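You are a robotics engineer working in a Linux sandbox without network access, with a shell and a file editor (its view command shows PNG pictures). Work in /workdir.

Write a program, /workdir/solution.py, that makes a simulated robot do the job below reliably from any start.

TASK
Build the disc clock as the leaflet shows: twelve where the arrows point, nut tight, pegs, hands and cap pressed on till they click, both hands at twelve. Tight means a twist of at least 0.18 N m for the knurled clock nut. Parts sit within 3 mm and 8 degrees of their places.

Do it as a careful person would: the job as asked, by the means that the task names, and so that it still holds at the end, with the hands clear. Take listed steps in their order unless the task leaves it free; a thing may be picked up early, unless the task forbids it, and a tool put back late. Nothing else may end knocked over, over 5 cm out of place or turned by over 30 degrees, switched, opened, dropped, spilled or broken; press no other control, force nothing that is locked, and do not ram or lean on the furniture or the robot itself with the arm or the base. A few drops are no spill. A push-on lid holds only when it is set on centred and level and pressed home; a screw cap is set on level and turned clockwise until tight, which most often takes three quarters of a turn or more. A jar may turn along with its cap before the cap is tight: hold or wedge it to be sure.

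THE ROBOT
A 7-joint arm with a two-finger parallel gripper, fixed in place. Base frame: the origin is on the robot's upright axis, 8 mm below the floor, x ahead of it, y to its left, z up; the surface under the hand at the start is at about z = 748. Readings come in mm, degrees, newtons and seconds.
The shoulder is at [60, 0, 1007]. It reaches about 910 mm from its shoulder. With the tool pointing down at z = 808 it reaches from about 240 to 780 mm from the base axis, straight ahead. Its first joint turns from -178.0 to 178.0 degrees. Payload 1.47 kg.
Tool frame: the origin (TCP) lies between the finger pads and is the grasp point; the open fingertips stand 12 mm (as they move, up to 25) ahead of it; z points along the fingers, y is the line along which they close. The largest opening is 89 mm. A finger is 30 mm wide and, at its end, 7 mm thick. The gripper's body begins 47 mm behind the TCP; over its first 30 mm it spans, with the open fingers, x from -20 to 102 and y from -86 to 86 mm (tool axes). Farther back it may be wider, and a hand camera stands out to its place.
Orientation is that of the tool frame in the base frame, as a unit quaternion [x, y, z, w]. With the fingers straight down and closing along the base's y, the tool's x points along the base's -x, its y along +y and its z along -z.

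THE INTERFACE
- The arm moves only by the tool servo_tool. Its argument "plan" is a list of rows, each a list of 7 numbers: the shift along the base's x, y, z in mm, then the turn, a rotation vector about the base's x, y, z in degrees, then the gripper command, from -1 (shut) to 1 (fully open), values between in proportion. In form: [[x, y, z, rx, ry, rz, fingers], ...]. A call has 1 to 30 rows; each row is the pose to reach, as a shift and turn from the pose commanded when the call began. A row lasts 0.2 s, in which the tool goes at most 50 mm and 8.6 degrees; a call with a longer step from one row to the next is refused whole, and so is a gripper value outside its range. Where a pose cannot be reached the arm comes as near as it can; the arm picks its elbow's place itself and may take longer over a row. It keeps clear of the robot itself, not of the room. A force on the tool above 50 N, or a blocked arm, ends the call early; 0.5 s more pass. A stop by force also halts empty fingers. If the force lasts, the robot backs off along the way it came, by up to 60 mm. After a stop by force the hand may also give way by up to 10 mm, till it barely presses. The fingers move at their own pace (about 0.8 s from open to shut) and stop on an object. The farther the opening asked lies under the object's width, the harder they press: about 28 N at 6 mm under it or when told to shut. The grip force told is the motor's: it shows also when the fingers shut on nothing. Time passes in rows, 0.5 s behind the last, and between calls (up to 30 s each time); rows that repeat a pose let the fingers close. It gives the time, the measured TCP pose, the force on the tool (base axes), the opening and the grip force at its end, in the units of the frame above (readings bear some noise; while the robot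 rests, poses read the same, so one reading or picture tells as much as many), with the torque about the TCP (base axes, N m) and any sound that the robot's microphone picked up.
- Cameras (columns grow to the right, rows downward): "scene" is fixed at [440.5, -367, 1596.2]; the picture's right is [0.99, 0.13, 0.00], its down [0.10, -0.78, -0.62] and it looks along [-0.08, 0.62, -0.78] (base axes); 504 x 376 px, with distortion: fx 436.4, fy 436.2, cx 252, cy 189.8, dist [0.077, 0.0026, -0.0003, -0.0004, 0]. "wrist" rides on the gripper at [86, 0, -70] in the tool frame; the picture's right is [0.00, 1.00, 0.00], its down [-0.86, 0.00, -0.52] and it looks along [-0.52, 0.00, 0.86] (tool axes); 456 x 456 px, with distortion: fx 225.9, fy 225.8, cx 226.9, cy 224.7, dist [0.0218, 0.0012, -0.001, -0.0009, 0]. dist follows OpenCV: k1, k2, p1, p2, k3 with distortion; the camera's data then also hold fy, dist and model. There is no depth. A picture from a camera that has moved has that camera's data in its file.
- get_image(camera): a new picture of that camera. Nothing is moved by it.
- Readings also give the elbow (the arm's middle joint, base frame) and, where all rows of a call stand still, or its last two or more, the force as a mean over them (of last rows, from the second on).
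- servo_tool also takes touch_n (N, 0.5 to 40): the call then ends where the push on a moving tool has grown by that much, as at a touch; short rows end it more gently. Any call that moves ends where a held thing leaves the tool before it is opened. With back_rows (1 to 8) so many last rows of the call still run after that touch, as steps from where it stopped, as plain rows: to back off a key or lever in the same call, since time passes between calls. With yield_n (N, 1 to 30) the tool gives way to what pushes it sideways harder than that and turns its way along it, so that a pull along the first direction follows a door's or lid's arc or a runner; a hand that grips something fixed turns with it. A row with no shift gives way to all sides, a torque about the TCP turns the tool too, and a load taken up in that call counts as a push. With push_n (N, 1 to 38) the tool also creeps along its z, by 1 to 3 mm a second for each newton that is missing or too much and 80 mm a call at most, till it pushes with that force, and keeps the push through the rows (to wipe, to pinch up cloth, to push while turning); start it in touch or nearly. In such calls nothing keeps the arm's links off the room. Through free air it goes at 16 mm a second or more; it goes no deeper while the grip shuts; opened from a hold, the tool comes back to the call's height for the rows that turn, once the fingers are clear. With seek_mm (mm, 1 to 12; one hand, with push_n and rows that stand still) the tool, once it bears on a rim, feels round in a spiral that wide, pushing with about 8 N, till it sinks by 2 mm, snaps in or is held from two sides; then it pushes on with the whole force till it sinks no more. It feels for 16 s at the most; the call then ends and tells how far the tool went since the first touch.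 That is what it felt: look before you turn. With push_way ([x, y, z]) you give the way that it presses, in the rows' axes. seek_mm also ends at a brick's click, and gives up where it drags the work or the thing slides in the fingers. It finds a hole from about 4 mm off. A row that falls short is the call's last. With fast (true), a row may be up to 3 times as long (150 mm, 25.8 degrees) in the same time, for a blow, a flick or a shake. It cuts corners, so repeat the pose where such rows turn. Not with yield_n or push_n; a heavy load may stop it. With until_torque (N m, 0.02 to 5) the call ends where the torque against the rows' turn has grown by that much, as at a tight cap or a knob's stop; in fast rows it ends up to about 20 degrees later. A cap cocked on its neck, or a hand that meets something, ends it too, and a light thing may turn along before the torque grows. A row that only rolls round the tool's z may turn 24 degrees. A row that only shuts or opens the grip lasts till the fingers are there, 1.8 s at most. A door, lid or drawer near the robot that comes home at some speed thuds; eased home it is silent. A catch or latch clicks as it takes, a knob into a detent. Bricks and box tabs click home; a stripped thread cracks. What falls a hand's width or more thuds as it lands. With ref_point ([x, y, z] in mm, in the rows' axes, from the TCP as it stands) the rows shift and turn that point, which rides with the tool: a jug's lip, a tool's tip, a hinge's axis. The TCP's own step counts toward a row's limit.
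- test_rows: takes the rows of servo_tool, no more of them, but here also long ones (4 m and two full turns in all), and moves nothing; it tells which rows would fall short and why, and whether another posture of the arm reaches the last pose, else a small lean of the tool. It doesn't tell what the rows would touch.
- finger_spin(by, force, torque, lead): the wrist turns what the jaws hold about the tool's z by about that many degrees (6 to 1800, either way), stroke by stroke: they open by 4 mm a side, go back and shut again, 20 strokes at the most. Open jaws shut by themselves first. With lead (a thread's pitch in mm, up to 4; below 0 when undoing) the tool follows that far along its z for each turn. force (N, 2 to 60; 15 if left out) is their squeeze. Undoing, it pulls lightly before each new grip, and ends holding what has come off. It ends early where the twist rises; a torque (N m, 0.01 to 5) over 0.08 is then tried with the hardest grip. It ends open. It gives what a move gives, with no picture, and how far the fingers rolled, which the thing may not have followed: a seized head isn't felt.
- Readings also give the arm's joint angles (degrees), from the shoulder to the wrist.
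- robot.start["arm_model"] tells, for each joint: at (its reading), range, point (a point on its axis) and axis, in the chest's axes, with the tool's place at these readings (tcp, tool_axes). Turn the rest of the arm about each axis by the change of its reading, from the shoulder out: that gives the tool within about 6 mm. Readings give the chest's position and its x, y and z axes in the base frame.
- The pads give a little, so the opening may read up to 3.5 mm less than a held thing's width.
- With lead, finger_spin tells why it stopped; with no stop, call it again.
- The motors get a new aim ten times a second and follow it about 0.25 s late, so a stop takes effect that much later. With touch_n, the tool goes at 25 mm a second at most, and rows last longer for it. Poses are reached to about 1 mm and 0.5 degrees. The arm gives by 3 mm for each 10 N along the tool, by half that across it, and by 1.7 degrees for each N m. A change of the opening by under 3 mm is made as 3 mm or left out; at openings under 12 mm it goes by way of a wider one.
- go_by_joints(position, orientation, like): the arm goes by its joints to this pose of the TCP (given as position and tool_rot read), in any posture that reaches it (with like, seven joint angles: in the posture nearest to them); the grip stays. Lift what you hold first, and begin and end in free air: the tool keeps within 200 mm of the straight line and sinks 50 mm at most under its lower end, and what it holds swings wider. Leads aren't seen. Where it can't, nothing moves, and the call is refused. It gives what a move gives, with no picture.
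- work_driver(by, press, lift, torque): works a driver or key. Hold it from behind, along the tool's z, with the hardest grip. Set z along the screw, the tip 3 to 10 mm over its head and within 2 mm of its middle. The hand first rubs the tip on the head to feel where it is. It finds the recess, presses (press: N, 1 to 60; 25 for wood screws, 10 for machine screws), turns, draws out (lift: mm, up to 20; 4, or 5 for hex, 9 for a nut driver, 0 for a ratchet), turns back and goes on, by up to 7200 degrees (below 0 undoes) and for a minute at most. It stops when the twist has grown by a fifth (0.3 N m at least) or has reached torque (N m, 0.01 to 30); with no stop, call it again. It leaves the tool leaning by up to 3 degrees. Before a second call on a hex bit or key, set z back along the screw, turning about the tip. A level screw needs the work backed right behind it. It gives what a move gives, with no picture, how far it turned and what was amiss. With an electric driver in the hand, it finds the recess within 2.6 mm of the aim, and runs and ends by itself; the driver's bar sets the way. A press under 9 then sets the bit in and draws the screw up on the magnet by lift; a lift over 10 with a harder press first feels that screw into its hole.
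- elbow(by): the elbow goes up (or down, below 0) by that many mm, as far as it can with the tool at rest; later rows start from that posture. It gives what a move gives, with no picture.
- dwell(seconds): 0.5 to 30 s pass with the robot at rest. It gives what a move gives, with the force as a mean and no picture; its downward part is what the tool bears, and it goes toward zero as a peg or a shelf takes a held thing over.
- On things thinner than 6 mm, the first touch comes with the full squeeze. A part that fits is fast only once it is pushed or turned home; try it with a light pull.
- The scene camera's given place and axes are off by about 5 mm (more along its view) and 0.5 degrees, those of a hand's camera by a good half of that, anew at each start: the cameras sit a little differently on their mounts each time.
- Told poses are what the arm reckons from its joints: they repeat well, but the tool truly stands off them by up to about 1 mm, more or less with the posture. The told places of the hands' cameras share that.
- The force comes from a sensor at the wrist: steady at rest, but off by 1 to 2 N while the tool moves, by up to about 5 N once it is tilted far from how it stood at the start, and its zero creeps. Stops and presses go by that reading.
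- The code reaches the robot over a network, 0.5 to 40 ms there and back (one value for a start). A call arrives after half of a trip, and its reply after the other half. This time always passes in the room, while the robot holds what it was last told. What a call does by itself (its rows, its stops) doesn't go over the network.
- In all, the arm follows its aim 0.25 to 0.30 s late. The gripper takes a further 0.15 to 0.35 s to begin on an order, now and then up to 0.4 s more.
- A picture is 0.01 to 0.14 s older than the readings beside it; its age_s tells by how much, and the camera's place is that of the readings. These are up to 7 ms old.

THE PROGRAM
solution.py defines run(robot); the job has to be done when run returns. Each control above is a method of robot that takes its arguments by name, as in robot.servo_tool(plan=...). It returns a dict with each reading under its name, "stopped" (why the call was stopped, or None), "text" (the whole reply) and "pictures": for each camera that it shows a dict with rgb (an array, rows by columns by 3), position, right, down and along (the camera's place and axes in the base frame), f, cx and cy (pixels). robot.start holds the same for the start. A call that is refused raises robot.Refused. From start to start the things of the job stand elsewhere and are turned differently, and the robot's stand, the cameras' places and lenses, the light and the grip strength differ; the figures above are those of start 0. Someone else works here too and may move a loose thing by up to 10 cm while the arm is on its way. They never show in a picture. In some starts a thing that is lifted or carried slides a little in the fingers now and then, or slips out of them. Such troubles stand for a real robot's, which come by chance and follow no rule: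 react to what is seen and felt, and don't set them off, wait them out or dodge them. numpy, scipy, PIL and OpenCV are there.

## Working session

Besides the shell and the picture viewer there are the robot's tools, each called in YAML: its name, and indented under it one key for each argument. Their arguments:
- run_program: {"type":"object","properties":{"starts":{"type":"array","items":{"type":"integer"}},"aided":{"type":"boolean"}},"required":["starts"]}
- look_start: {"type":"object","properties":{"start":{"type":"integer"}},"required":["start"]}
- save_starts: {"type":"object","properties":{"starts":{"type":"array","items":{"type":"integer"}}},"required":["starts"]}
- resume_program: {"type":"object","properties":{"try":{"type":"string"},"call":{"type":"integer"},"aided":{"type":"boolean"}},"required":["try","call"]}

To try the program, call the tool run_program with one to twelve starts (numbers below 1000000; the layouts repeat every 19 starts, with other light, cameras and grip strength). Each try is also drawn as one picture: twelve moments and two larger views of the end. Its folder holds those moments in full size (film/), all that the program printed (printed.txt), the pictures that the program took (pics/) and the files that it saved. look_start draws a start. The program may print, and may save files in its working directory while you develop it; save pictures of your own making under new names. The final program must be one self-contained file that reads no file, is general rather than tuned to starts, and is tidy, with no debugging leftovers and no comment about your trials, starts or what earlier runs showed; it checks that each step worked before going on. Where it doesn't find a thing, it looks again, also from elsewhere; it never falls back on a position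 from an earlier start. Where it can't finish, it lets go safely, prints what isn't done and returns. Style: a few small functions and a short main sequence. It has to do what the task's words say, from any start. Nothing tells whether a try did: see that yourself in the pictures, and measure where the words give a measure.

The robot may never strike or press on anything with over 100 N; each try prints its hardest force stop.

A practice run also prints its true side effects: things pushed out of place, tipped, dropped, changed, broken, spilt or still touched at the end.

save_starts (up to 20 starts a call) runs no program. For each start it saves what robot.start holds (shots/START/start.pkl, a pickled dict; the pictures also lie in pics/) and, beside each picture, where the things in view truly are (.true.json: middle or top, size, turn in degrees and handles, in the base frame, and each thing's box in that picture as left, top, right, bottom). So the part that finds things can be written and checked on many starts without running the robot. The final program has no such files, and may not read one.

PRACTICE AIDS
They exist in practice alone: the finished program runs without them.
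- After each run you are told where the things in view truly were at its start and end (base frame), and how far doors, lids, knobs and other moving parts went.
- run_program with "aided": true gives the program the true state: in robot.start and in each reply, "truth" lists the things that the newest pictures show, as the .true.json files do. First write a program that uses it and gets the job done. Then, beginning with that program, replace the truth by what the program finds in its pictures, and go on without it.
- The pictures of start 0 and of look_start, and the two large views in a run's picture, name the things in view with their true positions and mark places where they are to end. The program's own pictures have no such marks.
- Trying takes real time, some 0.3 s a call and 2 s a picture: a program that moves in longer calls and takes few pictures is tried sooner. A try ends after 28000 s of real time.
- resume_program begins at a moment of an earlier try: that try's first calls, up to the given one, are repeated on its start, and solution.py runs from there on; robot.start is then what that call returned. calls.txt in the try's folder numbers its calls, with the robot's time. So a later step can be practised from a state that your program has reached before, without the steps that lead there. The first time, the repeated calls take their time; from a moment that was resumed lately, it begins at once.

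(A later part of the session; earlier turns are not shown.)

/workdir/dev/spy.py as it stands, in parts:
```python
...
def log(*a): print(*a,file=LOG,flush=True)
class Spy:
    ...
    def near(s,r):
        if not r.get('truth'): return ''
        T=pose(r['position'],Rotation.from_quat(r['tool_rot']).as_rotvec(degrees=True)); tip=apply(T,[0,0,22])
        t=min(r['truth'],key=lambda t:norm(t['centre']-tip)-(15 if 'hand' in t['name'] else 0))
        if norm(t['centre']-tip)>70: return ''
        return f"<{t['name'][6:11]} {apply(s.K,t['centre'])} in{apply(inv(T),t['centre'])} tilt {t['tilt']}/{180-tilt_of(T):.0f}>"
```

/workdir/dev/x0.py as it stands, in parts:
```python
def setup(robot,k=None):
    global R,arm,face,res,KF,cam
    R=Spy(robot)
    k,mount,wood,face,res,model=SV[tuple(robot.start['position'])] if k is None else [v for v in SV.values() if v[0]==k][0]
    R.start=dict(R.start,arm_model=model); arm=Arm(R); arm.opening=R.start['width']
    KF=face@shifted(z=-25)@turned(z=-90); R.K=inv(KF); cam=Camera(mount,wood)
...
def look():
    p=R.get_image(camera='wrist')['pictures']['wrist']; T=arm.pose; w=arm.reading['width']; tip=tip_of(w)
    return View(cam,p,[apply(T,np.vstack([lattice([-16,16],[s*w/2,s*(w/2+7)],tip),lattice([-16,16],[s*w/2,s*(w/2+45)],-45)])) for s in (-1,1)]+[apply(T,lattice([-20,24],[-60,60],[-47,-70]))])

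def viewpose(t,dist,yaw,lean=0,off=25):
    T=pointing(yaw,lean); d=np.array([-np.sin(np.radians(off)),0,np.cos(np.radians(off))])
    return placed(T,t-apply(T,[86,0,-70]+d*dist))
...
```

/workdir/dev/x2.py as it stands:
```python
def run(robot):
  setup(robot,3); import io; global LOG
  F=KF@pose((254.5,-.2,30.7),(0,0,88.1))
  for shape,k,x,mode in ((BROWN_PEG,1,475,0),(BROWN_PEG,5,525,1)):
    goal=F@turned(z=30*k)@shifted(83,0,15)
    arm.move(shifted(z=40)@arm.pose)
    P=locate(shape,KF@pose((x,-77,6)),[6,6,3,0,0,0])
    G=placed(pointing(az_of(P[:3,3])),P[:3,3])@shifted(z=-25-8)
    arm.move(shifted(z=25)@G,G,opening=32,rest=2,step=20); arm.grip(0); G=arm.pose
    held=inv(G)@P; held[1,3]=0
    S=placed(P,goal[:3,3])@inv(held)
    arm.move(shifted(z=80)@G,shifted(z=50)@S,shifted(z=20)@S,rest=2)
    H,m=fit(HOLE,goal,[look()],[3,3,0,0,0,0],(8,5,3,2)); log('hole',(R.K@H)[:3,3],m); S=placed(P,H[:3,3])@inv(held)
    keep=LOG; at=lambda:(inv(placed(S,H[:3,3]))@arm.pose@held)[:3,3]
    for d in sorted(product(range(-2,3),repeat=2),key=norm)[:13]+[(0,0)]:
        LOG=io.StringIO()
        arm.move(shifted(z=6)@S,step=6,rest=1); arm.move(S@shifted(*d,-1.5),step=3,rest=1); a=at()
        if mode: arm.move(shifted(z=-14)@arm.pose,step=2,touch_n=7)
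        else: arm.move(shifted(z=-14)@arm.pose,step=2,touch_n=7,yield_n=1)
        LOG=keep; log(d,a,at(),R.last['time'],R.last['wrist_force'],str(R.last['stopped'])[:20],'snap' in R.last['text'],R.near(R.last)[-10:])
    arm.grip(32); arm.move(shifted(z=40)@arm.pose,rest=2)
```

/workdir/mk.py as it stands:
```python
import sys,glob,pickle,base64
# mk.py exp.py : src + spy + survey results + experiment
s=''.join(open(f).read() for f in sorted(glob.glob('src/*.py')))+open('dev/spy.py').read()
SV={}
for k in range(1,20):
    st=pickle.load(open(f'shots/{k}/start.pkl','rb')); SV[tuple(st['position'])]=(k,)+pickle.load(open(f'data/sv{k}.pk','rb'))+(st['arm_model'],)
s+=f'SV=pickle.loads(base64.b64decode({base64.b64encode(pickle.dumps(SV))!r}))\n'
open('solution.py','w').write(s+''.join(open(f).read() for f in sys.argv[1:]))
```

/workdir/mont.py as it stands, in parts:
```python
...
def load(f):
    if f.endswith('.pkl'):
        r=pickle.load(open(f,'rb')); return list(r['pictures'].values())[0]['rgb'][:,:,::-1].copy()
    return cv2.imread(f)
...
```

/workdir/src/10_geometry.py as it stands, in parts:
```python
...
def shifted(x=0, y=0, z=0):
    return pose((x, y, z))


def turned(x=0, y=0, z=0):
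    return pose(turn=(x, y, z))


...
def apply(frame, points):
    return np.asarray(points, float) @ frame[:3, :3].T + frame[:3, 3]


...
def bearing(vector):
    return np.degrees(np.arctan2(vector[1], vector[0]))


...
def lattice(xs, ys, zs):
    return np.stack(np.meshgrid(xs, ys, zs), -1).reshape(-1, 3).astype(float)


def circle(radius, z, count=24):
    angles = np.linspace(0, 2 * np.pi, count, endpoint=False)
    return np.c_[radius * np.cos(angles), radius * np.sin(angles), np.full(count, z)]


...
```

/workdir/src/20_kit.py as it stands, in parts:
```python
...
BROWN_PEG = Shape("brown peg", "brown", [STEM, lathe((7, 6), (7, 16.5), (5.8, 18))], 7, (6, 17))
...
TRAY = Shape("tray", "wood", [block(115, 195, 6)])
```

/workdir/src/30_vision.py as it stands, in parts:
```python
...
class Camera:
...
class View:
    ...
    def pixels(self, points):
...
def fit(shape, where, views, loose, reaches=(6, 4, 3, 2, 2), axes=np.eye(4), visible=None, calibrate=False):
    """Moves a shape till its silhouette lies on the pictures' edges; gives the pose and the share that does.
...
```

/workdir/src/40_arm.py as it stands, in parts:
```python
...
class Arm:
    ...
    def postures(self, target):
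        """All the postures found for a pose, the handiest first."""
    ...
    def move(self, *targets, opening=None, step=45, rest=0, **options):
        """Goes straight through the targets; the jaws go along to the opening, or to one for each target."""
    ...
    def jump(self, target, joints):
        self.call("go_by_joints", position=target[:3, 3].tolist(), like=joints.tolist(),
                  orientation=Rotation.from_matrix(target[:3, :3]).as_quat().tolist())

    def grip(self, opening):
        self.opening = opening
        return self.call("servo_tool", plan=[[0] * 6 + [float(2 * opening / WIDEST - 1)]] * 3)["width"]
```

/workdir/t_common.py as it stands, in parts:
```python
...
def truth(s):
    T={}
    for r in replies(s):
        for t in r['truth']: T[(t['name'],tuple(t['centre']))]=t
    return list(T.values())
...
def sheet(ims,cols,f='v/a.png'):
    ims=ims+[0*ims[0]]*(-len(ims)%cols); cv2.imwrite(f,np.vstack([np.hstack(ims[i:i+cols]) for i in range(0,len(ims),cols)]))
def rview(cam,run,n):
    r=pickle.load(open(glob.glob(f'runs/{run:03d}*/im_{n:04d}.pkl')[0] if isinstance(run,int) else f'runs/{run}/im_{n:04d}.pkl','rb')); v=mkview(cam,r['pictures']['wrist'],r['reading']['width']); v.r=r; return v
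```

resume_program:
  try: "012_start3"
  call: 110
  aided: true

```text
start 3: the program ran to its end; ended at 428 s after 106 calls; force stops 0; side effects: none; picture: runs/019_start3/film.png
truly, at the start (base frame, mm): clock face middle [295.0, 503.0, 765.0], turned -39.0 degrees; brown centre disc middle [705.0, 317.0, 749.0], turned -39.0 degrees; small brown peg middle [409.0, 254.0, 739.0], turned -95.0 degrees; small brown peg middle [471.0, 139.0, 739.0], turned -162.0 degrees; small brown peg middle [621.0, 73.0, 747.0], turned -39.0 degrees; small brown peg middle [703.0, 17.0, 739.0], turned 28.0 degrees; small brown peg middle [440.0, 218.0, 739.0], turned -124.0 degrees; small brown peg middle [614.0, 143.0, 747.0], turned -39.0 degrees; small brown peg middle [653.0, 111.0, 747.0], turned -39.0 degrees; small brown peg middle [691.0, 79.0, 747.0], turned -39.0 degrees; large red peg middle [634.0, 243.0, 742.0], turned -42.0 degrees; large red peg middle [646.0, 182.0, 747.0], turned -39.0 degrees; large red peg middle [684.0, 150.0, 747.0], turned -39.0 degrees; large red peg middle [723.0, 118.0, 747.0], turned -39.0 degrees; knurled clock nut middle [665.0, 268.0, 750.0], turned -39.0 degrees; short blue hour hand middle [759.0, 237.0, 750.0], turned -45.0 degrees
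truly, at the end (base frame, mm): clock face middle [492.0, 341.0, 770.0], turned -42.0 degrees; brown centre disc middle [492.0, 341.0, 781.0], turned -34.0 degrees; small brown peg middle [409.0, 254.0, 739.0], turned -95.0 degrees; small brown peg middle [471.0, 139.0, 739.0], turned -162.0 degrees; small brown peg middle [621.0, 73.0, 747.0], turned -39.0 degrees; small brown peg middle [703.0, 17.0, 739.0], turned 28.0 degrees; small brown peg middle [440.0, 218.0, 739.0], turned -124.0 degrees; small brown peg middle [508.0, 423.0, 783.0], turned -67.0 degrees; small brown peg middle [412.0, 318.0, 784.0], turned -40.0 degrees; small brown peg middle [691.0, 79.0, 747.0], turned -39.0 degrees; large red peg middle [634.0, 243.0, 742.0], turned -42.0 degrees; large red peg middle [646.0, 182.0, 747.0], turned -39.0 degrees; large red peg middle [684.0, 150.0, 747.0], turned -39.0 degrees; large red peg middle [723.0, 118.0, 747.0], turned -39.0 degrees; knurled clock nut middle [492.0, 341.0, 788.0], turned -38.0 degrees; short blue hour hand middle [759.0, 237.0, 750.0], turned -45.0 degrees
```

```bash
cd /workdir && ./L | grep -v '^#.*plan.: [14-9]' | cut -c1-150
```

```text
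runs/019_start3
located brown peg [474.9 -75.3   5.9] 0 -0.0 0.68
#7 servo {'plan': 3} t292 [475.5 -75.7  39.1] F [-0.5 -0.4  0. ] w 13.4 q [-4 -2] <brown [475. -76.  15.] in[-0.5 -0.2 24.1] tilt 0/0> 
hole [215.8  73.4  45.7] 0.9349658491070963
(0, 0) [ 0.5  0.1 -2.3] [-0.2  0.3  0.6] 299.3 [-1.2, -0.5, 1.0] stopped in row 6: th False  tilt 1/1>
(-1, 0) [-0.2  0.1 -1.2] [-0.2  0.1  0.7] 303.2 [-0.9, -0.2, 1.5] stopped in row 5: th False  tilt 0/0>
(0, -1) [ 0.  -1.1 -1.7] [-0.3  0.2 -0. ] 307.0 [-1.3, -0.8, 0.6] stopped in row 5: th False  tilt 1/0>
(0, 1) [ 0.2  1.8 -2.2] [0.6 0.3 0.2] 310.6 [-0.7, 1.9, 1.2] stopped in row 5: th False  tilt 1/1>
(1, 0) [ 0.3 -0.2 -2.2] [0.3 0.3 1.1] 314.7 [-1.2, -0.8, 1.3] stopped in row 6: th False  tilt 1/1>
(-1, -1) [-1.7 -1.2 -1.8] [-0.8 -1.1  0.9] 318.5 [-0.7, 0.1, 1.5] stopped in row 5: th False  tilt 3/1>
(-1, 1) [-1.1  0.2 -1.6] [-0.3 -0.1  1.6] 322.7 [-1.1, -0.3, 1.4] stopped in row 7: th False  tilt 0/1>
(1, -1) [ 1.5 -1.4 -2.4] [ 1.8 -1.6  1. ] 326.8 [-0.7, -0.1, 1.7] stopped in row 7: th False  tilt 1/1>
(1, 1) [ 1.8  1.8 -2. ] [2.3 1.2 0.9] 330.9 [-1.2, 0.0, 1.2] stopped in row 6: th False  tilt 1/0>
(-2, 0) [-2.4 -0.2 -1.7] [-1.4 -0.1  1.1] 334.8 [-0.9, -0.2, 0.9] stopped in row 6: th False  tilt 3/0>
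(0, -2) [ 0.6 -2.4 -1.4] [ 0.8 -2.5  1. ] 338.7 [-1.0, -0.2, 0.9] stopped in row 5: th False  tilt 3/1>
(0, 2) [ 0.5  2.2 -1.2] [0.5 1.7 1.2] 342.7 [-1.1, -0.2, 1.6] stopped in row 6: th False  tilt 3/0>
(2, 0) [ 2.6  0.1 -1.7] [ 3.2 -0.4  1. ] 346.6 [-0.9, -0.4, 1.1] stopped in row 6: th False  tilt 3/1>
(0, 0) [-0.1  0.3 -1.1] [ 0.7 -0.   2.3] 350.8 [-0.9, -0.2, 1.6] stopped in row 7: th False  tilt 8/0>
#52 servo {'plan': 3} t352 [215.7  73.9  75.5] F [-0.3  0.1 -0.3] w 31.7 q [ 1 30] <brown [213.   71.2  51. ] in[-3.9 -0.6 24.5] tilt 79/0> 
#53 servo {'plan': 3} t354 [216.   73.9 116. ] F [-0.4 -0.2 -0.7] w 31.7 q [ 1 30] <brown [213.   71.2  51. ] in[-4.2 -0.8 65. ] tilt 79/0> 
located brown peg [525.  -75.4   6. ] 0 -0.0 0.81
#60 servo {'plan': 3} t367 [525.3 -76.   39.2] F [-0.4 -0.1 -0.2] w 14.1 q [-4 -3] <brown [525.4 -75.9  15. ] in[ 0.1  0.1 24.2] tilt 0/0> 
hole [211.5 -71.5  45.7] 0.9431331311696033
(0, 0) [ 0.4  0.6 -1.3] [ 0.8 -0.   0.2] 374.1 [-1.1, -0.6, 2.2] stopped in row 5: th False  tilt 1/0>
(-1, 0) [-0.8 -0.2 -2.2] [ 0.1 -0.2  0.7] 377.9 [-0.3, 0.1, 1.4] stopped in row 6: th False  tilt 1/0>
(0, -1) [-0.9 -1.1 -1.3] [-0.2 -1.2  0.8] 381.9 [-0.7, -0.2, 1.9] stopped in row 5: th False  tilt 2/0>
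(0, 1) [ 0.5  1.  -1.5] [0.5 0.8 0.3] 385.6 [-1.1, -0.1, 0.5] stopped in row 4: th False  tilt 1/0>
(1, 0) [ 0.4 -0.  -1.9] [0.8 0.1 1. ] 389.6 [-1.0, -0.7, 2.0] stopped in row 5: th False  tilt 0/0>
(-1, -1) [-1.3 -1.  -1.5] [-1.2 -1.1  0.5] 393.4 [-0.6, -0.2, 0.7] stopped in row 5: th False  tilt 0/0>
(-1, 1) [-0.7  1.4 -1.2] [-0.6  1.2  0.8] 397.2 [-0.7, -0.4, 0.6] stopped in row 5: th False  tilt 2/0>
(1, -1) [ 0.7 -1.  -1.5] [ 0.8 -1.   1.1] 401.2 [-1.0, -0.9, 2.7] stopped in row 5: th False  tilt 2/0>
(1, 1) [ 0.5  0.9 -2.4] [0.4 0.8 0.8] 405.2 [-1.0, -0.5, 1.0] stopped in row 5: th False  tilt 2/0>
(-2, 0) [-2.7 -0.2 -2. ] [-2.2 -0.2  0.9] 408.9 [-1.0, -0.5, 0.8] stopped in row 4: th False  tilt 2/0>
(0, -2) [-0.2 -1.8 -1.6] [ 0.6 -1.4  1.1] 413.0 [-0.8, -0.8, 2.1] stopped in row 6: th False  tilt 2/0>
(0, 2) [-0.3  1.5 -1.8] [-0.2  1.6  1.1] 417.1 [-1.2, -0.3, 0.9] stopped in row 6: th False  tilt 2/0>
(2, 0) [ 2.   0.7 -1.1] [1.8 0.5 0.9] 420.9 [-1.1, -0.7, 1.2] stopped in row 4: th False  tilt 2/0>
(0, 0) [ 0.7  0.5 -2.1] [1.1 0.2 1.1] 424.9 [-0.9, -0.7, 0.9] stopped in row 6: th False  tilt 2/0>
#105 servo {'plan': 3} t426 [212.1 -71.1  77.8] F [-0.4 -0.8 -0.4] w 31.7 q [ 6 32] <brown [207.8 -69.   52. ] in[-1.2 -4.7 25.8] tilt 34/0> 
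#106 servo {'plan': 3} t428 [211.7 -71.9 117.7] F [-0.1 -0.7 -0.2] w 31.7 q [ 6 32] <brown [207.8 -69.   52. ] in[-0.6 -4.7 65.7] tilt 34/0> 
```

```bash
cd /workdir && python - <<'EOF'
s=open('dev/x2.py').read()
s=s.replace("((BROWN_PEG,1,475,0),(BROWN_PEG,5,525,1))","((BROWN_PEG,1,475,0),(BROWN_PEG,3,525,0),(BROWN_PEG,5,575,1))")
i=s.index("    for d in sorted"); j=s.index("    arm.grip(32)")
s=s[:i]+'''    arm.move(shifted(z=6)@S,step=6,rest=1); arm.move(S@shifted(0,0,-1.5),step=3,rest=1); log(at())
    for f in ((2,4,6,8,10,12,6,2,1,12,15,18,21,1) if not mode else (25,1)):
        LOG=io.StringIO(); arm.move(arm.pose,rest=5,push_n=f,yield_n=1); LOG=keep
        log(f,at(),R.last['wrist_force'],'snap' in R.last['text'],R.near(R.last))
'''+s[j:]
open('dev/x2.py','w').write(s)
EOF
python mk.py dev/x0.py dev/x2.py
```

```text
(no output)
```

resume_program:
  try: "012_start3"
  call: 110
  aided: true

```text
start 3: the program ran to its end; ended at 395 s after 69 calls; force stops 0; side effects: none; picture: runs/020_start3/film.png
truly, at the start (base frame, mm): clock face middle [295.0, 503.0, 765.0], turned -39.0 degrees; brown centre disc middle [705.0, 317.0, 749.0], turned -39.0 degrees; small brown peg middle [409.0, 254.0, 739.0], turned -95.0 degrees; small brown peg middle [471.0, 139.0, 739.0], turned -162.0 degrees; small brown peg middle [621.0, 73.0, 747.0], turned -39.0 degrees; small brown peg middle [703.0, 17.0, 739.0], turned 28.0 degrees; small brown peg middle [440.0, 218.0, 739.0], turned -124.0 degrees; small brown peg middle [614.0, 143.0, 747.0], turned -39.0 degrees; small brown peg middle [653.0, 111.0, 747.0], turned -39.0 degrees; small brown peg middle [691.0, 79.0, 747.0], turned -39.0 degrees; large red peg middle [634.0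, 243.0, 742.0], turned -42.0 degrees; large red peg middle [646.0, 182.0, 747.0], turned -39.0 degrees; large red peg middle [684.0, 150.0, 747.0], turned -39.0 degrees; large red peg middle [723.0, 118.0, 747.0], turned -39.0 degrees; knurled clock nut middle [665.0, 268.0, 750.0], turned -39.0 degrees; short blue hour hand middle [759.0, 237.0, 750.0], turned -45.0 degrees
truly, at the end (base frame, mm): clock face middle [492.0, 341.0, 770.0], turned -39.0 degrees; brown centre disc middle [492.0, 341.0, 781.0], turned -32.0 degrees; small brown peg middle [409.0, 254.0, 739.0], turned -95.0 degrees; small brown peg middle [471.0, 139.0, 739.0], turned -162.0 degrees; small brown peg middle [621.0, 73.0, 747.0], turned -39.0 degrees; small brown peg middle [703.0, 17.0, 739.0], turned 28.0 degrees; small brown peg middle [440.0, 218.0, 739.0], turned -124.0 degrees; small brown peg middle [516.0, 425.0, 785.0], turned -59.0 degrees; small brown peg middle [427.0, 393.0, 780.0], turned -41.0 degrees; small brown peg middle [415.0, 312.0, 784.0], turned -42.0 degrees; large red peg middle [634.0, 243.0, 742.0], turned -42.0 degrees; large red peg middle [646.0, 182.0, 747.0], turned -39.0 degrees; large red peg middle [684.0, 150.0, 747.0], turned -39.0 degrees; large red peg middle [723.0, 118.0, 747.0], turned -39.0 degrees; knurled clock nut middle [492.0, 341.0, 788.0], turned -36.0 degrees; short blue hour hand middle [759.0, 237.0, 750.0], turned -45.0 degrees
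```

```bash
cd /workdir && ./L | grep -v '^#.*plan.: [14-9]' | cut -c1-150
```

```text
runs/020_start3
located brown peg [474.9 -75.3   6. ] 0 -0.0 0.69
#7 servo {'plan': 3} t290 [475.3 -75.7  39.4] F [-0.8 -0.4 -0.3] w 13.4 q [-5 -3] <brown [475. -76.  15.] in[-0.4 -0.1 24.4] tilt 0/0> 
hole [215.6  73.2  45.7] 0.9268912088669006
#11 servo {'plan': 3} t296 [215.3  73.6  80.7] F [-0.3 -0.5 -0.3] w 13.4 q [ 2 29] <brown [215.3  73.1  56. ] in[-0.4  0.3 24.7] tilt 1/0> 
[ 0.2 -0.5 -1.6]
2 [-0.5  0.1 -0.3] [-0.1, -0.5, 1.5] False <brown [215.3  73.1  55. ] in[ 0.3 -0.2 24.4] tilt 0/0>
4 [-0.5 -0.3  1.2] [-1.9, -1.7, 4.7] False <brown [214.5  72.4  54. ] in[-0.7 -0.1 23.9] tilt 0/0>
6 [-0.6 -0.2  1.4] [-1.1, 0.0, 5.7] False <brown [214.5  72.4  53. ] in[-0.6 -0.2 24.7] tilt 1/0>
8 [-0.6 -0.3  1.7] [-1.4, -1.0, 7.2] False <brown [214.5  72.4  53. ] in[-0.6 -0.1 24.4] tilt 1/0>
10 [-0.7 -0.1  2. ] [-0.3, 0.2, 9.0] False <brown [214.5  72.4  53. ] in[-0.4 -0.4 24.1] tilt 1/0>
12 [-0.5 -0.2  3.2] [-1.7, -1.0, 12.1] False <brown [214.5  72.4  52. ] in[-0.6 -0.3 23.9] tilt 1/1>
6 [-0.6 -0.2  3.2] [-0.7, 1.0, 6.5] False <brown [214.5  72.4  52. ] in[-0.5 -0.3 23.9] tilt 1/0>
2 [-1.5 -0.1  3.1] [-0.5, 0.9, 2.5] False <brown [214.5  72.4  52. ] in[ 0.3 -0.3 24. ] tilt 0/0>
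1 [-1.6  0.7  2.7] [-0.8, 1.7, 0.6] False <brown [214.4  71.   52. ] in[-0.8 -0.4 24.4] tilt 0/0>
12 [-0.4  0.1  3.5] [-0.9, 0.3, 10.5] False <brown [215.2  71.7  52. ] in[-0.9  0.4 23.6] tilt 2/1>
15 [-0.1  0.3  4.5] [-0.9, -0.6, 14.5] False <brown [215.2  71.7  51. ] in[-1.2  0.2 23.6] tilt 4/1>
18 [0.6 0.2 7.5] [-1.4, -0.1, 16.2] False <brown [215.9  72.3  51. ] in[-0.9  0.5 20.6] tilt 8/1>
21 [0.6 0.4 8.2] [0.4, 0.8, 19.3] False <brown [215.9  72.3  51. ] in[-0.9  0.4 19.9] tilt 9/1>
1 [-0.4 -0.5  7.9] [-0.3, 1.1, 3.0] False <brown [214.5  72.4  51. ] in[-0.6 -0.  20.2] tilt 9/1>
#26 servo {'plan': 3} t323 [214.7  71.8  70.4] F [-1.5 -0.2  2.7] w 32.0 q [ 2 30] <brown [215.3  73.1  52. ] in[ 1.1 -0.1 18.4] tilt 14/1> 
#27 servo {'plan': 3} t324 [214.5  71.3 109.8] F [-0.5 -0.2 -0.5] w 31.7 q [ 2 30] <brown [215.3  73.1  52. ] in[ 1.2 -0.1 57.8] tilt 14/1> 
located brown peg [525.2 -75.3   6.4] 0 0.0 0.74
#34 servo {'plan': 3} t337 [525.1 -75.8  39.5] F [-0.4 -0.2 -0.4] w 14.1 q [-2 -2] <brown [524.8 -75.1  15. ] in[ 0.2 -0.6 24.5] tilt 0/0> 
hole [171.9   0.1  45.7] 0.9158269265316401
#38 servo {'plan': 3} t343 [171.2  -0.6  80.6] F [-0.5 -0.4  0. ] w 14.1 q [ 5 38] <brown [171.1  -0.8  56. ] in[-0.3  0.1 24.6] tilt 1/0> 
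[-0.5 -0.2 -1.8]
2 [-0.2 -0.   2.9] [-0.5, 0.0, -0.3] False <brown [171.1  -0.8  51. ] in[-0.6 -0.1 24.9] tilt 1/0>
4 [ 0.  -0.3  6.3] [-1.8, -0.9, 4.6] False <brown [171.9  -0.1  48. ] in[ 0.2  0.4 24.5] tilt 1/0>
6 [ 0.  -0.4  6.3] [-0.8, -0.4, 6.1] False <brown [171.9  -0.1  48. ] in[ 0.2  0.5 24.5] tilt 0/0>
8 [ 0.  -0.4  6.3] [-1.7, -1.0, 7.9] False <brown [171.9  -0.1  48. ] in[ 0.2  0.5 24.5] tilt 1/0>
10 [ 0.1 -0.3  6.3] [-0.9, -0.5, 8.8] False <brown [171.9  -0.1  48. ] in[ 0.1  0.4 24.5] tilt 1/1>
12 [ 0.2 -0.4  6.4] [-1.7, -0.5, 11.9] False <brown [171.9  -0.1  48. ] in[ 0.1  0.5 24.4] tilt 1/1>
6 [-0.1 -0.3  6.4] [0.1, 0.1, 6.8] False <brown [171.9  -0.1  48. ] in[ 0.3  0.3 24.4] tilt 1/1>
2 [-0.9  0.2  6.6] [0.2, 0.5, 2.6] False <brown [171.8  -1.5  48. ] in[-0.   0.6 24.2] tilt 0/1>
1 [-0.9  0.4  6.1] [-0.1, 0.0, 0.4] False <brown [171.8  -1.5  48. ] in[-0.1  0.5 24.7] tilt 0/1>
12 [-0.5 -0.2  6.8] [-0.3, -0.6, 11.0] False <brown [171.1  -0.8  48. ] in[-0.2  0.1 24. ] tilt 1/1>
15 [-0.4 -0.3  7.1] [-1.4, -0.5, 14.0] False <brown [171.1  -0.8  48. ] in[-0.3  0.1 23.7] tilt 1/1>
18 [-0.2 -0.4  8.3] [-2.1, -1.8, 19.1] False <brown [171.1  -0.8  48. ] in[-0.6  0.2 22.5] tilt 1/1>
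21 [-0.1 -0.4  8.3] [-0.3, -0.3, 19.2] False <brown [171.1  -0.8  48. ] in[-0.6  0.2 22.5] tilt 1/1>
1 [-0.8  0.2  8.2] [0.4, 1.3, 2.2] False <brown [171.8  -1.5  48. ] in[-0.2  0.6 22.6] tilt 1/1>
#53 servo {'plan': 3} t370 [170.6  -2.1  70.2] F [-1.  -0.3  2.9] w 32.0 q [ 5 38] <brown [171.1  -0.8  48. ] in[ 1.1 -0.2 22.2] tilt 1/1> 
#54 servo {'plan': 3} t371 [171.1  -3.1 108.4] F [-0.4 -0.5 -0.3] w 31.7 q [ 5 38] <brown [171.8  -1.5  48. ] in[ 1.   0.2 60.4] tilt 0/1> 
located brown peg [575.2 -75.4   6.3] 0 0.0 0.74
#61 servo {'plan': 3} t383 [575.4 -75.9  39.1] F [-0.6 -0.2 -0.4] w 14.1 q [-1 -1] <brown [575.1 -76.5  15. ] in[-0.5  0.2 24.1] tilt 0/0> 
hole [213.7 -72.3  45.7] 0.9389024699763576
#65 servo {'plan': 3} t389 [213.1 -72.3  80.1] F [-0.9 -1.6  0.5] w 14.1 q [10 36] <brown [213.1 -72.4  56. ] in[ 0.1  0.1 24.1] tilt 1/0> 
[-0.2 -0.4 -1.6]
25 [ 2.4 -1.2  7.9] [-2.6, -3.1, 22.5] False <brown [213.3 -71.   51. ] in[-1.2 -0.  19.6] tilt 8/0>
1 [ 1.7 -0.7  7.3] [-0.1, 0.0, 3.3] False <brown [213.9 -71.7  52. ] in[-0.6  0.5 19.2] tilt 8/1>
#68 servo {'plan': 3} t394 [213.9 -72.2  70.1] F [-1.3  0.3  2.1] w 31.7 q [10 37] <brown [213.9 -71.7  52. ] in[ 0.2 -0.3 18.1] tilt 9/1> 
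#69 servo {'plan': 3} t395 [213.7 -73.2 108.5] F [-0.4 -0.7 -0.7] w 31.7 q [10 36] <brown [213.9 -71.7  52. ] in[ 0.8 -0.9 56.5] tilt 10/0> 
```

```bash
cd /workdir
cat > dev/x3.py <<'EOF'
def run(robot):
    setup(robot,3); arm.grip(89)
    for xy,ys in (((500,60),(-90,0,90)),((0,0),(-90,0,90)),((255,0),(-90,0,90))):
      c=apply(KF,[*xy,14 if xy[0]!=255 else 60])
      for yaw in ys:
        T=viewpose(c,160 if xy[0] else 200,bearing(KF[:,1])+yaw,0,30)
        if yaw==-90: arm.move(shifted(z=50)@arm.pose); arm.jump(shifted(z=40)@T,arm.postures(T)[0])
        arm.move(T,rest=2); look()
EOF
python mk.py dev/x0.py dev/x3.py; tail -2 runs/012_start3/calls.txt
```

```text
210 418.9 s servo_tool
211 418.9 s get_image
```

resume_program:
  try: "012_start3"
  call: 210

```text
start 3: the program ran to its end; ended at 460 s after 25 calls; force stops 0; side effects: none; picture: runs/021_start3/film.png
truly, at the start (base frame, mm): clock face middle [295.0, 503.0, 765.0], turned -39.0 degrees; brown centre disc middle [705.0, 317.0, 749.0], turned -39.0 degrees; small brown peg middle [409.0, 254.0, 739.0], turned -95.0 degrees; small brown peg middle [471.0, 139.0, 739.0], turned -162.0 degrees; small brown peg middle [621.0, 73.0, 747.0], turned -39.0 degrees; small brown peg middle [703.0, 17.0, 739.0], turned 28.0 degrees; small brown peg middle [440.0, 218.0, 739.0], turned -124.0 degrees; small brown peg middle [614.0, 143.0, 747.0], turned -39.0 degrees; small brown peg middle [653.0, 111.0, 747.0], turned -39.0 degrees; small brown peg middle [691.0, 79.0, 747.0], turned -39.0 degrees; large red peg middle [634.0, 243.0, 742.0], turned -42.0 degrees; large red peg middle [646.0, 182.0, 747.0], turned -39.0 degrees; large red peg middle [684.0, 150.0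, 747.0], turned -39.0 degrees; large red peg middle [723.0, 118.0, 747.0], turned -39.0 degrees; knurled clock nut middle [665.0, 268.0, 750.0], turned -39.0 degrees; short blue hour hand middle [759.0, 237.0, 750.0], turned -45.0 degrees
truly, at the end (base frame, mm): clock face middle [492.0, 341.0, 770.0], turned -40.0 degrees; brown centre disc middle [493.0, 341.0, 781.0], turned -33.0 degrees; small brown peg middle [409.0, 254.0, 739.0], turned -95.0 degrees; small brown peg middle [471.0, 139.0, 739.0], turned -162.0 degrees; small brown peg middle [621.0, 73.0, 747.0], turned -39.0 degrees; small brown peg middle [703.0, 17.0, 739.0], turned 28.0 degrees; small brown peg middle [440.0, 218.0, 739.0], turned -124.0 degrees; small brown peg middle [505.0, 422.0, 785.0], turned -42.0 degrees; small brown peg middle [653.0, 111.0, 747.0], turned -39.0 degrees; small brown peg middle [691.0, 79.0, 747.0], turned -39.0 degrees; large red peg middle [634.0, 243.0, 742.0], turned -42.0 degrees; large red peg middle [546.0, 404.0, 781.0], turned -38.0 degrees; large red peg middle [684.0, 150.0, 747.0], turned -39.0 degrees; large red peg middle [723.0, 118.0, 747.0], turned -39.0 degrees; knurled clock nut middle [493.0, 340.0, 788.0], turned -37.0 degrees; short blue hour hand middle [508.0, 353.0, 797.0], turned -50.0 degrees
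```

```bash
cd /workdir && cat > /tmp/t.py <<'EOF'
exec(open('t_common.py').read())
mount,wood,face,res=pickle.load(open('data/sv3.pk','rb')); cam=Camera(mount,wood); KF=face@shifted(z=-25)@turned(z=-90); K=inv(KF)
ns=[int(f[-8:-4]) for f in sorted(glob.glob('runs/021*/im_*.pkl'))]; V=[rview(cam,21,n) for n in ns]; print(ns)
T,m=fit(TRAY,res['tray'],V[:3],[5,5,2,0,0,3]); print((K@T)[:3,3],bearing((K@T)[:,0]),m)
def top(v,c,hx,hy,sc):
    g=lattice(np.arange(-hx,hx,1/sc),np.arange(hy,-hy,-1/sc),0).reshape(int(2*hy*sc),-1,3)+c
    im=cv2.remap(v.lens['rgb'][:,:,::-1].copy(),v.pixels(apply(KF,g)).astype('f4'),None,cv2.INTER_CUBIC); im=np.clip(im*1.4,0,255).astype('u1')
    for x in range(-hx,hx,10):
        for y in range(-hy,hy,10): cv2.circle(im,(int((x+hx)*sc),int((hy-y)*sc)),2 if x%50==0==y%50 else 1,(255,0,0),-1)
    return im
c=np.r_[(K@T)[:2,3],14]
sheet([top(v,c,110,70,4) for v in V[:3]]+[top(V[3],[0,0,25],110,70,4)],2)
for s in range(1,20):
    _,_,f,r=pickle.load(open(f'data/sv{s}.pk','rb')); k=inv(f@shifted(z=-25)@turned(z=-90)); print(s,*[f"{(k@T)[:3,3]} {bearing((k@T)[:,0]):.1f}" for T in r.values()], round(min(norm((t['centre']-r['jig'][:3,3])[:2]) for t in truth(s) if 'peg' in t['name'])), [round(t['foot_top_z'][0]-f[2,3],1) for t in truth(s) if 'face' in t['name']])
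EOF
python /tmp/t.py
```

```text
[5, 7, 9, 13, 15, 17, 21, 23, 25]
[500.41  89.28   0.57] 89.90998077275293 0.7776549444355357
1 [254.87   0.49   0.65] 89.9 [499.44 -74.7   -0.3 ] 89.9 [499.61  90.29  -0.09] 89.9 171 [np.float64(-0.7)]
2 [255.16   0.22   0.44] 90.0 [500.29 -75.13  -0.02] 89.8 [500.57  90.23   0.49] 89.9 133 [np.float64(-0.1)]
3 [255.1    0.22   0.81] 90.0 [500.   -75.57  -0.24] 89.9 [500.18  89.54   0.28] 89.9 121 [np.float64(-0.0)]
4 [254.99   0.18   1.18] 90.0 [499.67 -75.47   0.03] -90.0 [500.12  89.72   0.15] 90.0 110 [np.float64(0.5)]
5 [254.96   0.04   0.43] 90.0 [499.85 -75.4   -0.46] 89.9 [500.06  89.7   -0.16] 90.0 140 [np.float64(0.3)]
6 [254.85  -0.48   0.42] 90.0 [500.05 -76.18  -0.29] 89.9 [500.17  88.81   0.4 ] 89.9 120 [np.float64(-0.6)]
7 [255.67   0.07   0.59] 89.9 [500.46 -75.11  -0.14] 90.0 [500.35  89.9    0.24] 90.1 143 [np.float64(0.2)]
8 [255.29  -0.12   0.63] 90.0 [500.31 -75.44  -0.1 ] 89.9 [500.39  89.38   0.35] 89.9 104 [np.float64(-0.0)]
9 [254.82   0.58   0.38] 90.0 [499.36 -74.35  -0.88] 89.9 [499.44  90.6   -0.37] 90.0 121 [np.float64(0.0)]
10 [254.72   0.77   0.84] 90.0 [499.49 -75.33   0.05] 89.9 [499.92  89.7    0.07] 89.9 134 [np.float64(-0.1)]
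11 [255.07  -0.22   0.4 ] 90.1 [500.06 -75.18  -0.17] 90.0 [500.13  89.96   0.39] 90.0 114 [np.float64(0.9)]
12 [255.26  -0.23  -0.23] 90.1 [500.23 -75.44  -0.6 ] -90.1 [500.36  89.51  -0.46] -90.0 120 [np.float64(-0.4)]
13 [255.38   0.64   0.38] 90.0 [500.43 -74.59  -0.65] 90.0 [500.65  90.6    0.24] 90.0 141 [np.float64(-0.2)]
14 [254.87   0.7    1.11] 90.0 [499.8  -74.69  -0.11] 89.9 [499.97  90.58   0.13] 90.0 137 [np.float64(-0.1)]
15 [254.99   0.14   0.67] 90.0 [499.67 -75.48  -0.22] 89.9 [499.85  89.63   0.26] 89.9 172 [np.float64(-0.0)]
16 [255.1    0.31   0.6 ] 90.1 [499.8  -75.08   0.09] 89.9 [499.94  89.86   0.25] 89.9 112 [np.float64(0.4)]
17 [254.9    0.37   0.85] 89.9 [499.7  -75.22  -0.31] -90.1 [499.79  89.87  -0.  ] -90.1 172 [np.float64(-0.7)]
18 [255.24   0.79   1.46] 89.9 [500.49 -75.65  -0.06] 89.8 [501.02  89.6    0.17] 89.9 130 [np.float64(-0.0)]
19 [255.12   0.43   0.79] 90.0 [500.05 -75.    -0.07] 89.9 [500.08  90.23   0.33] 90.0 138 [np.float64(0.3)]
```

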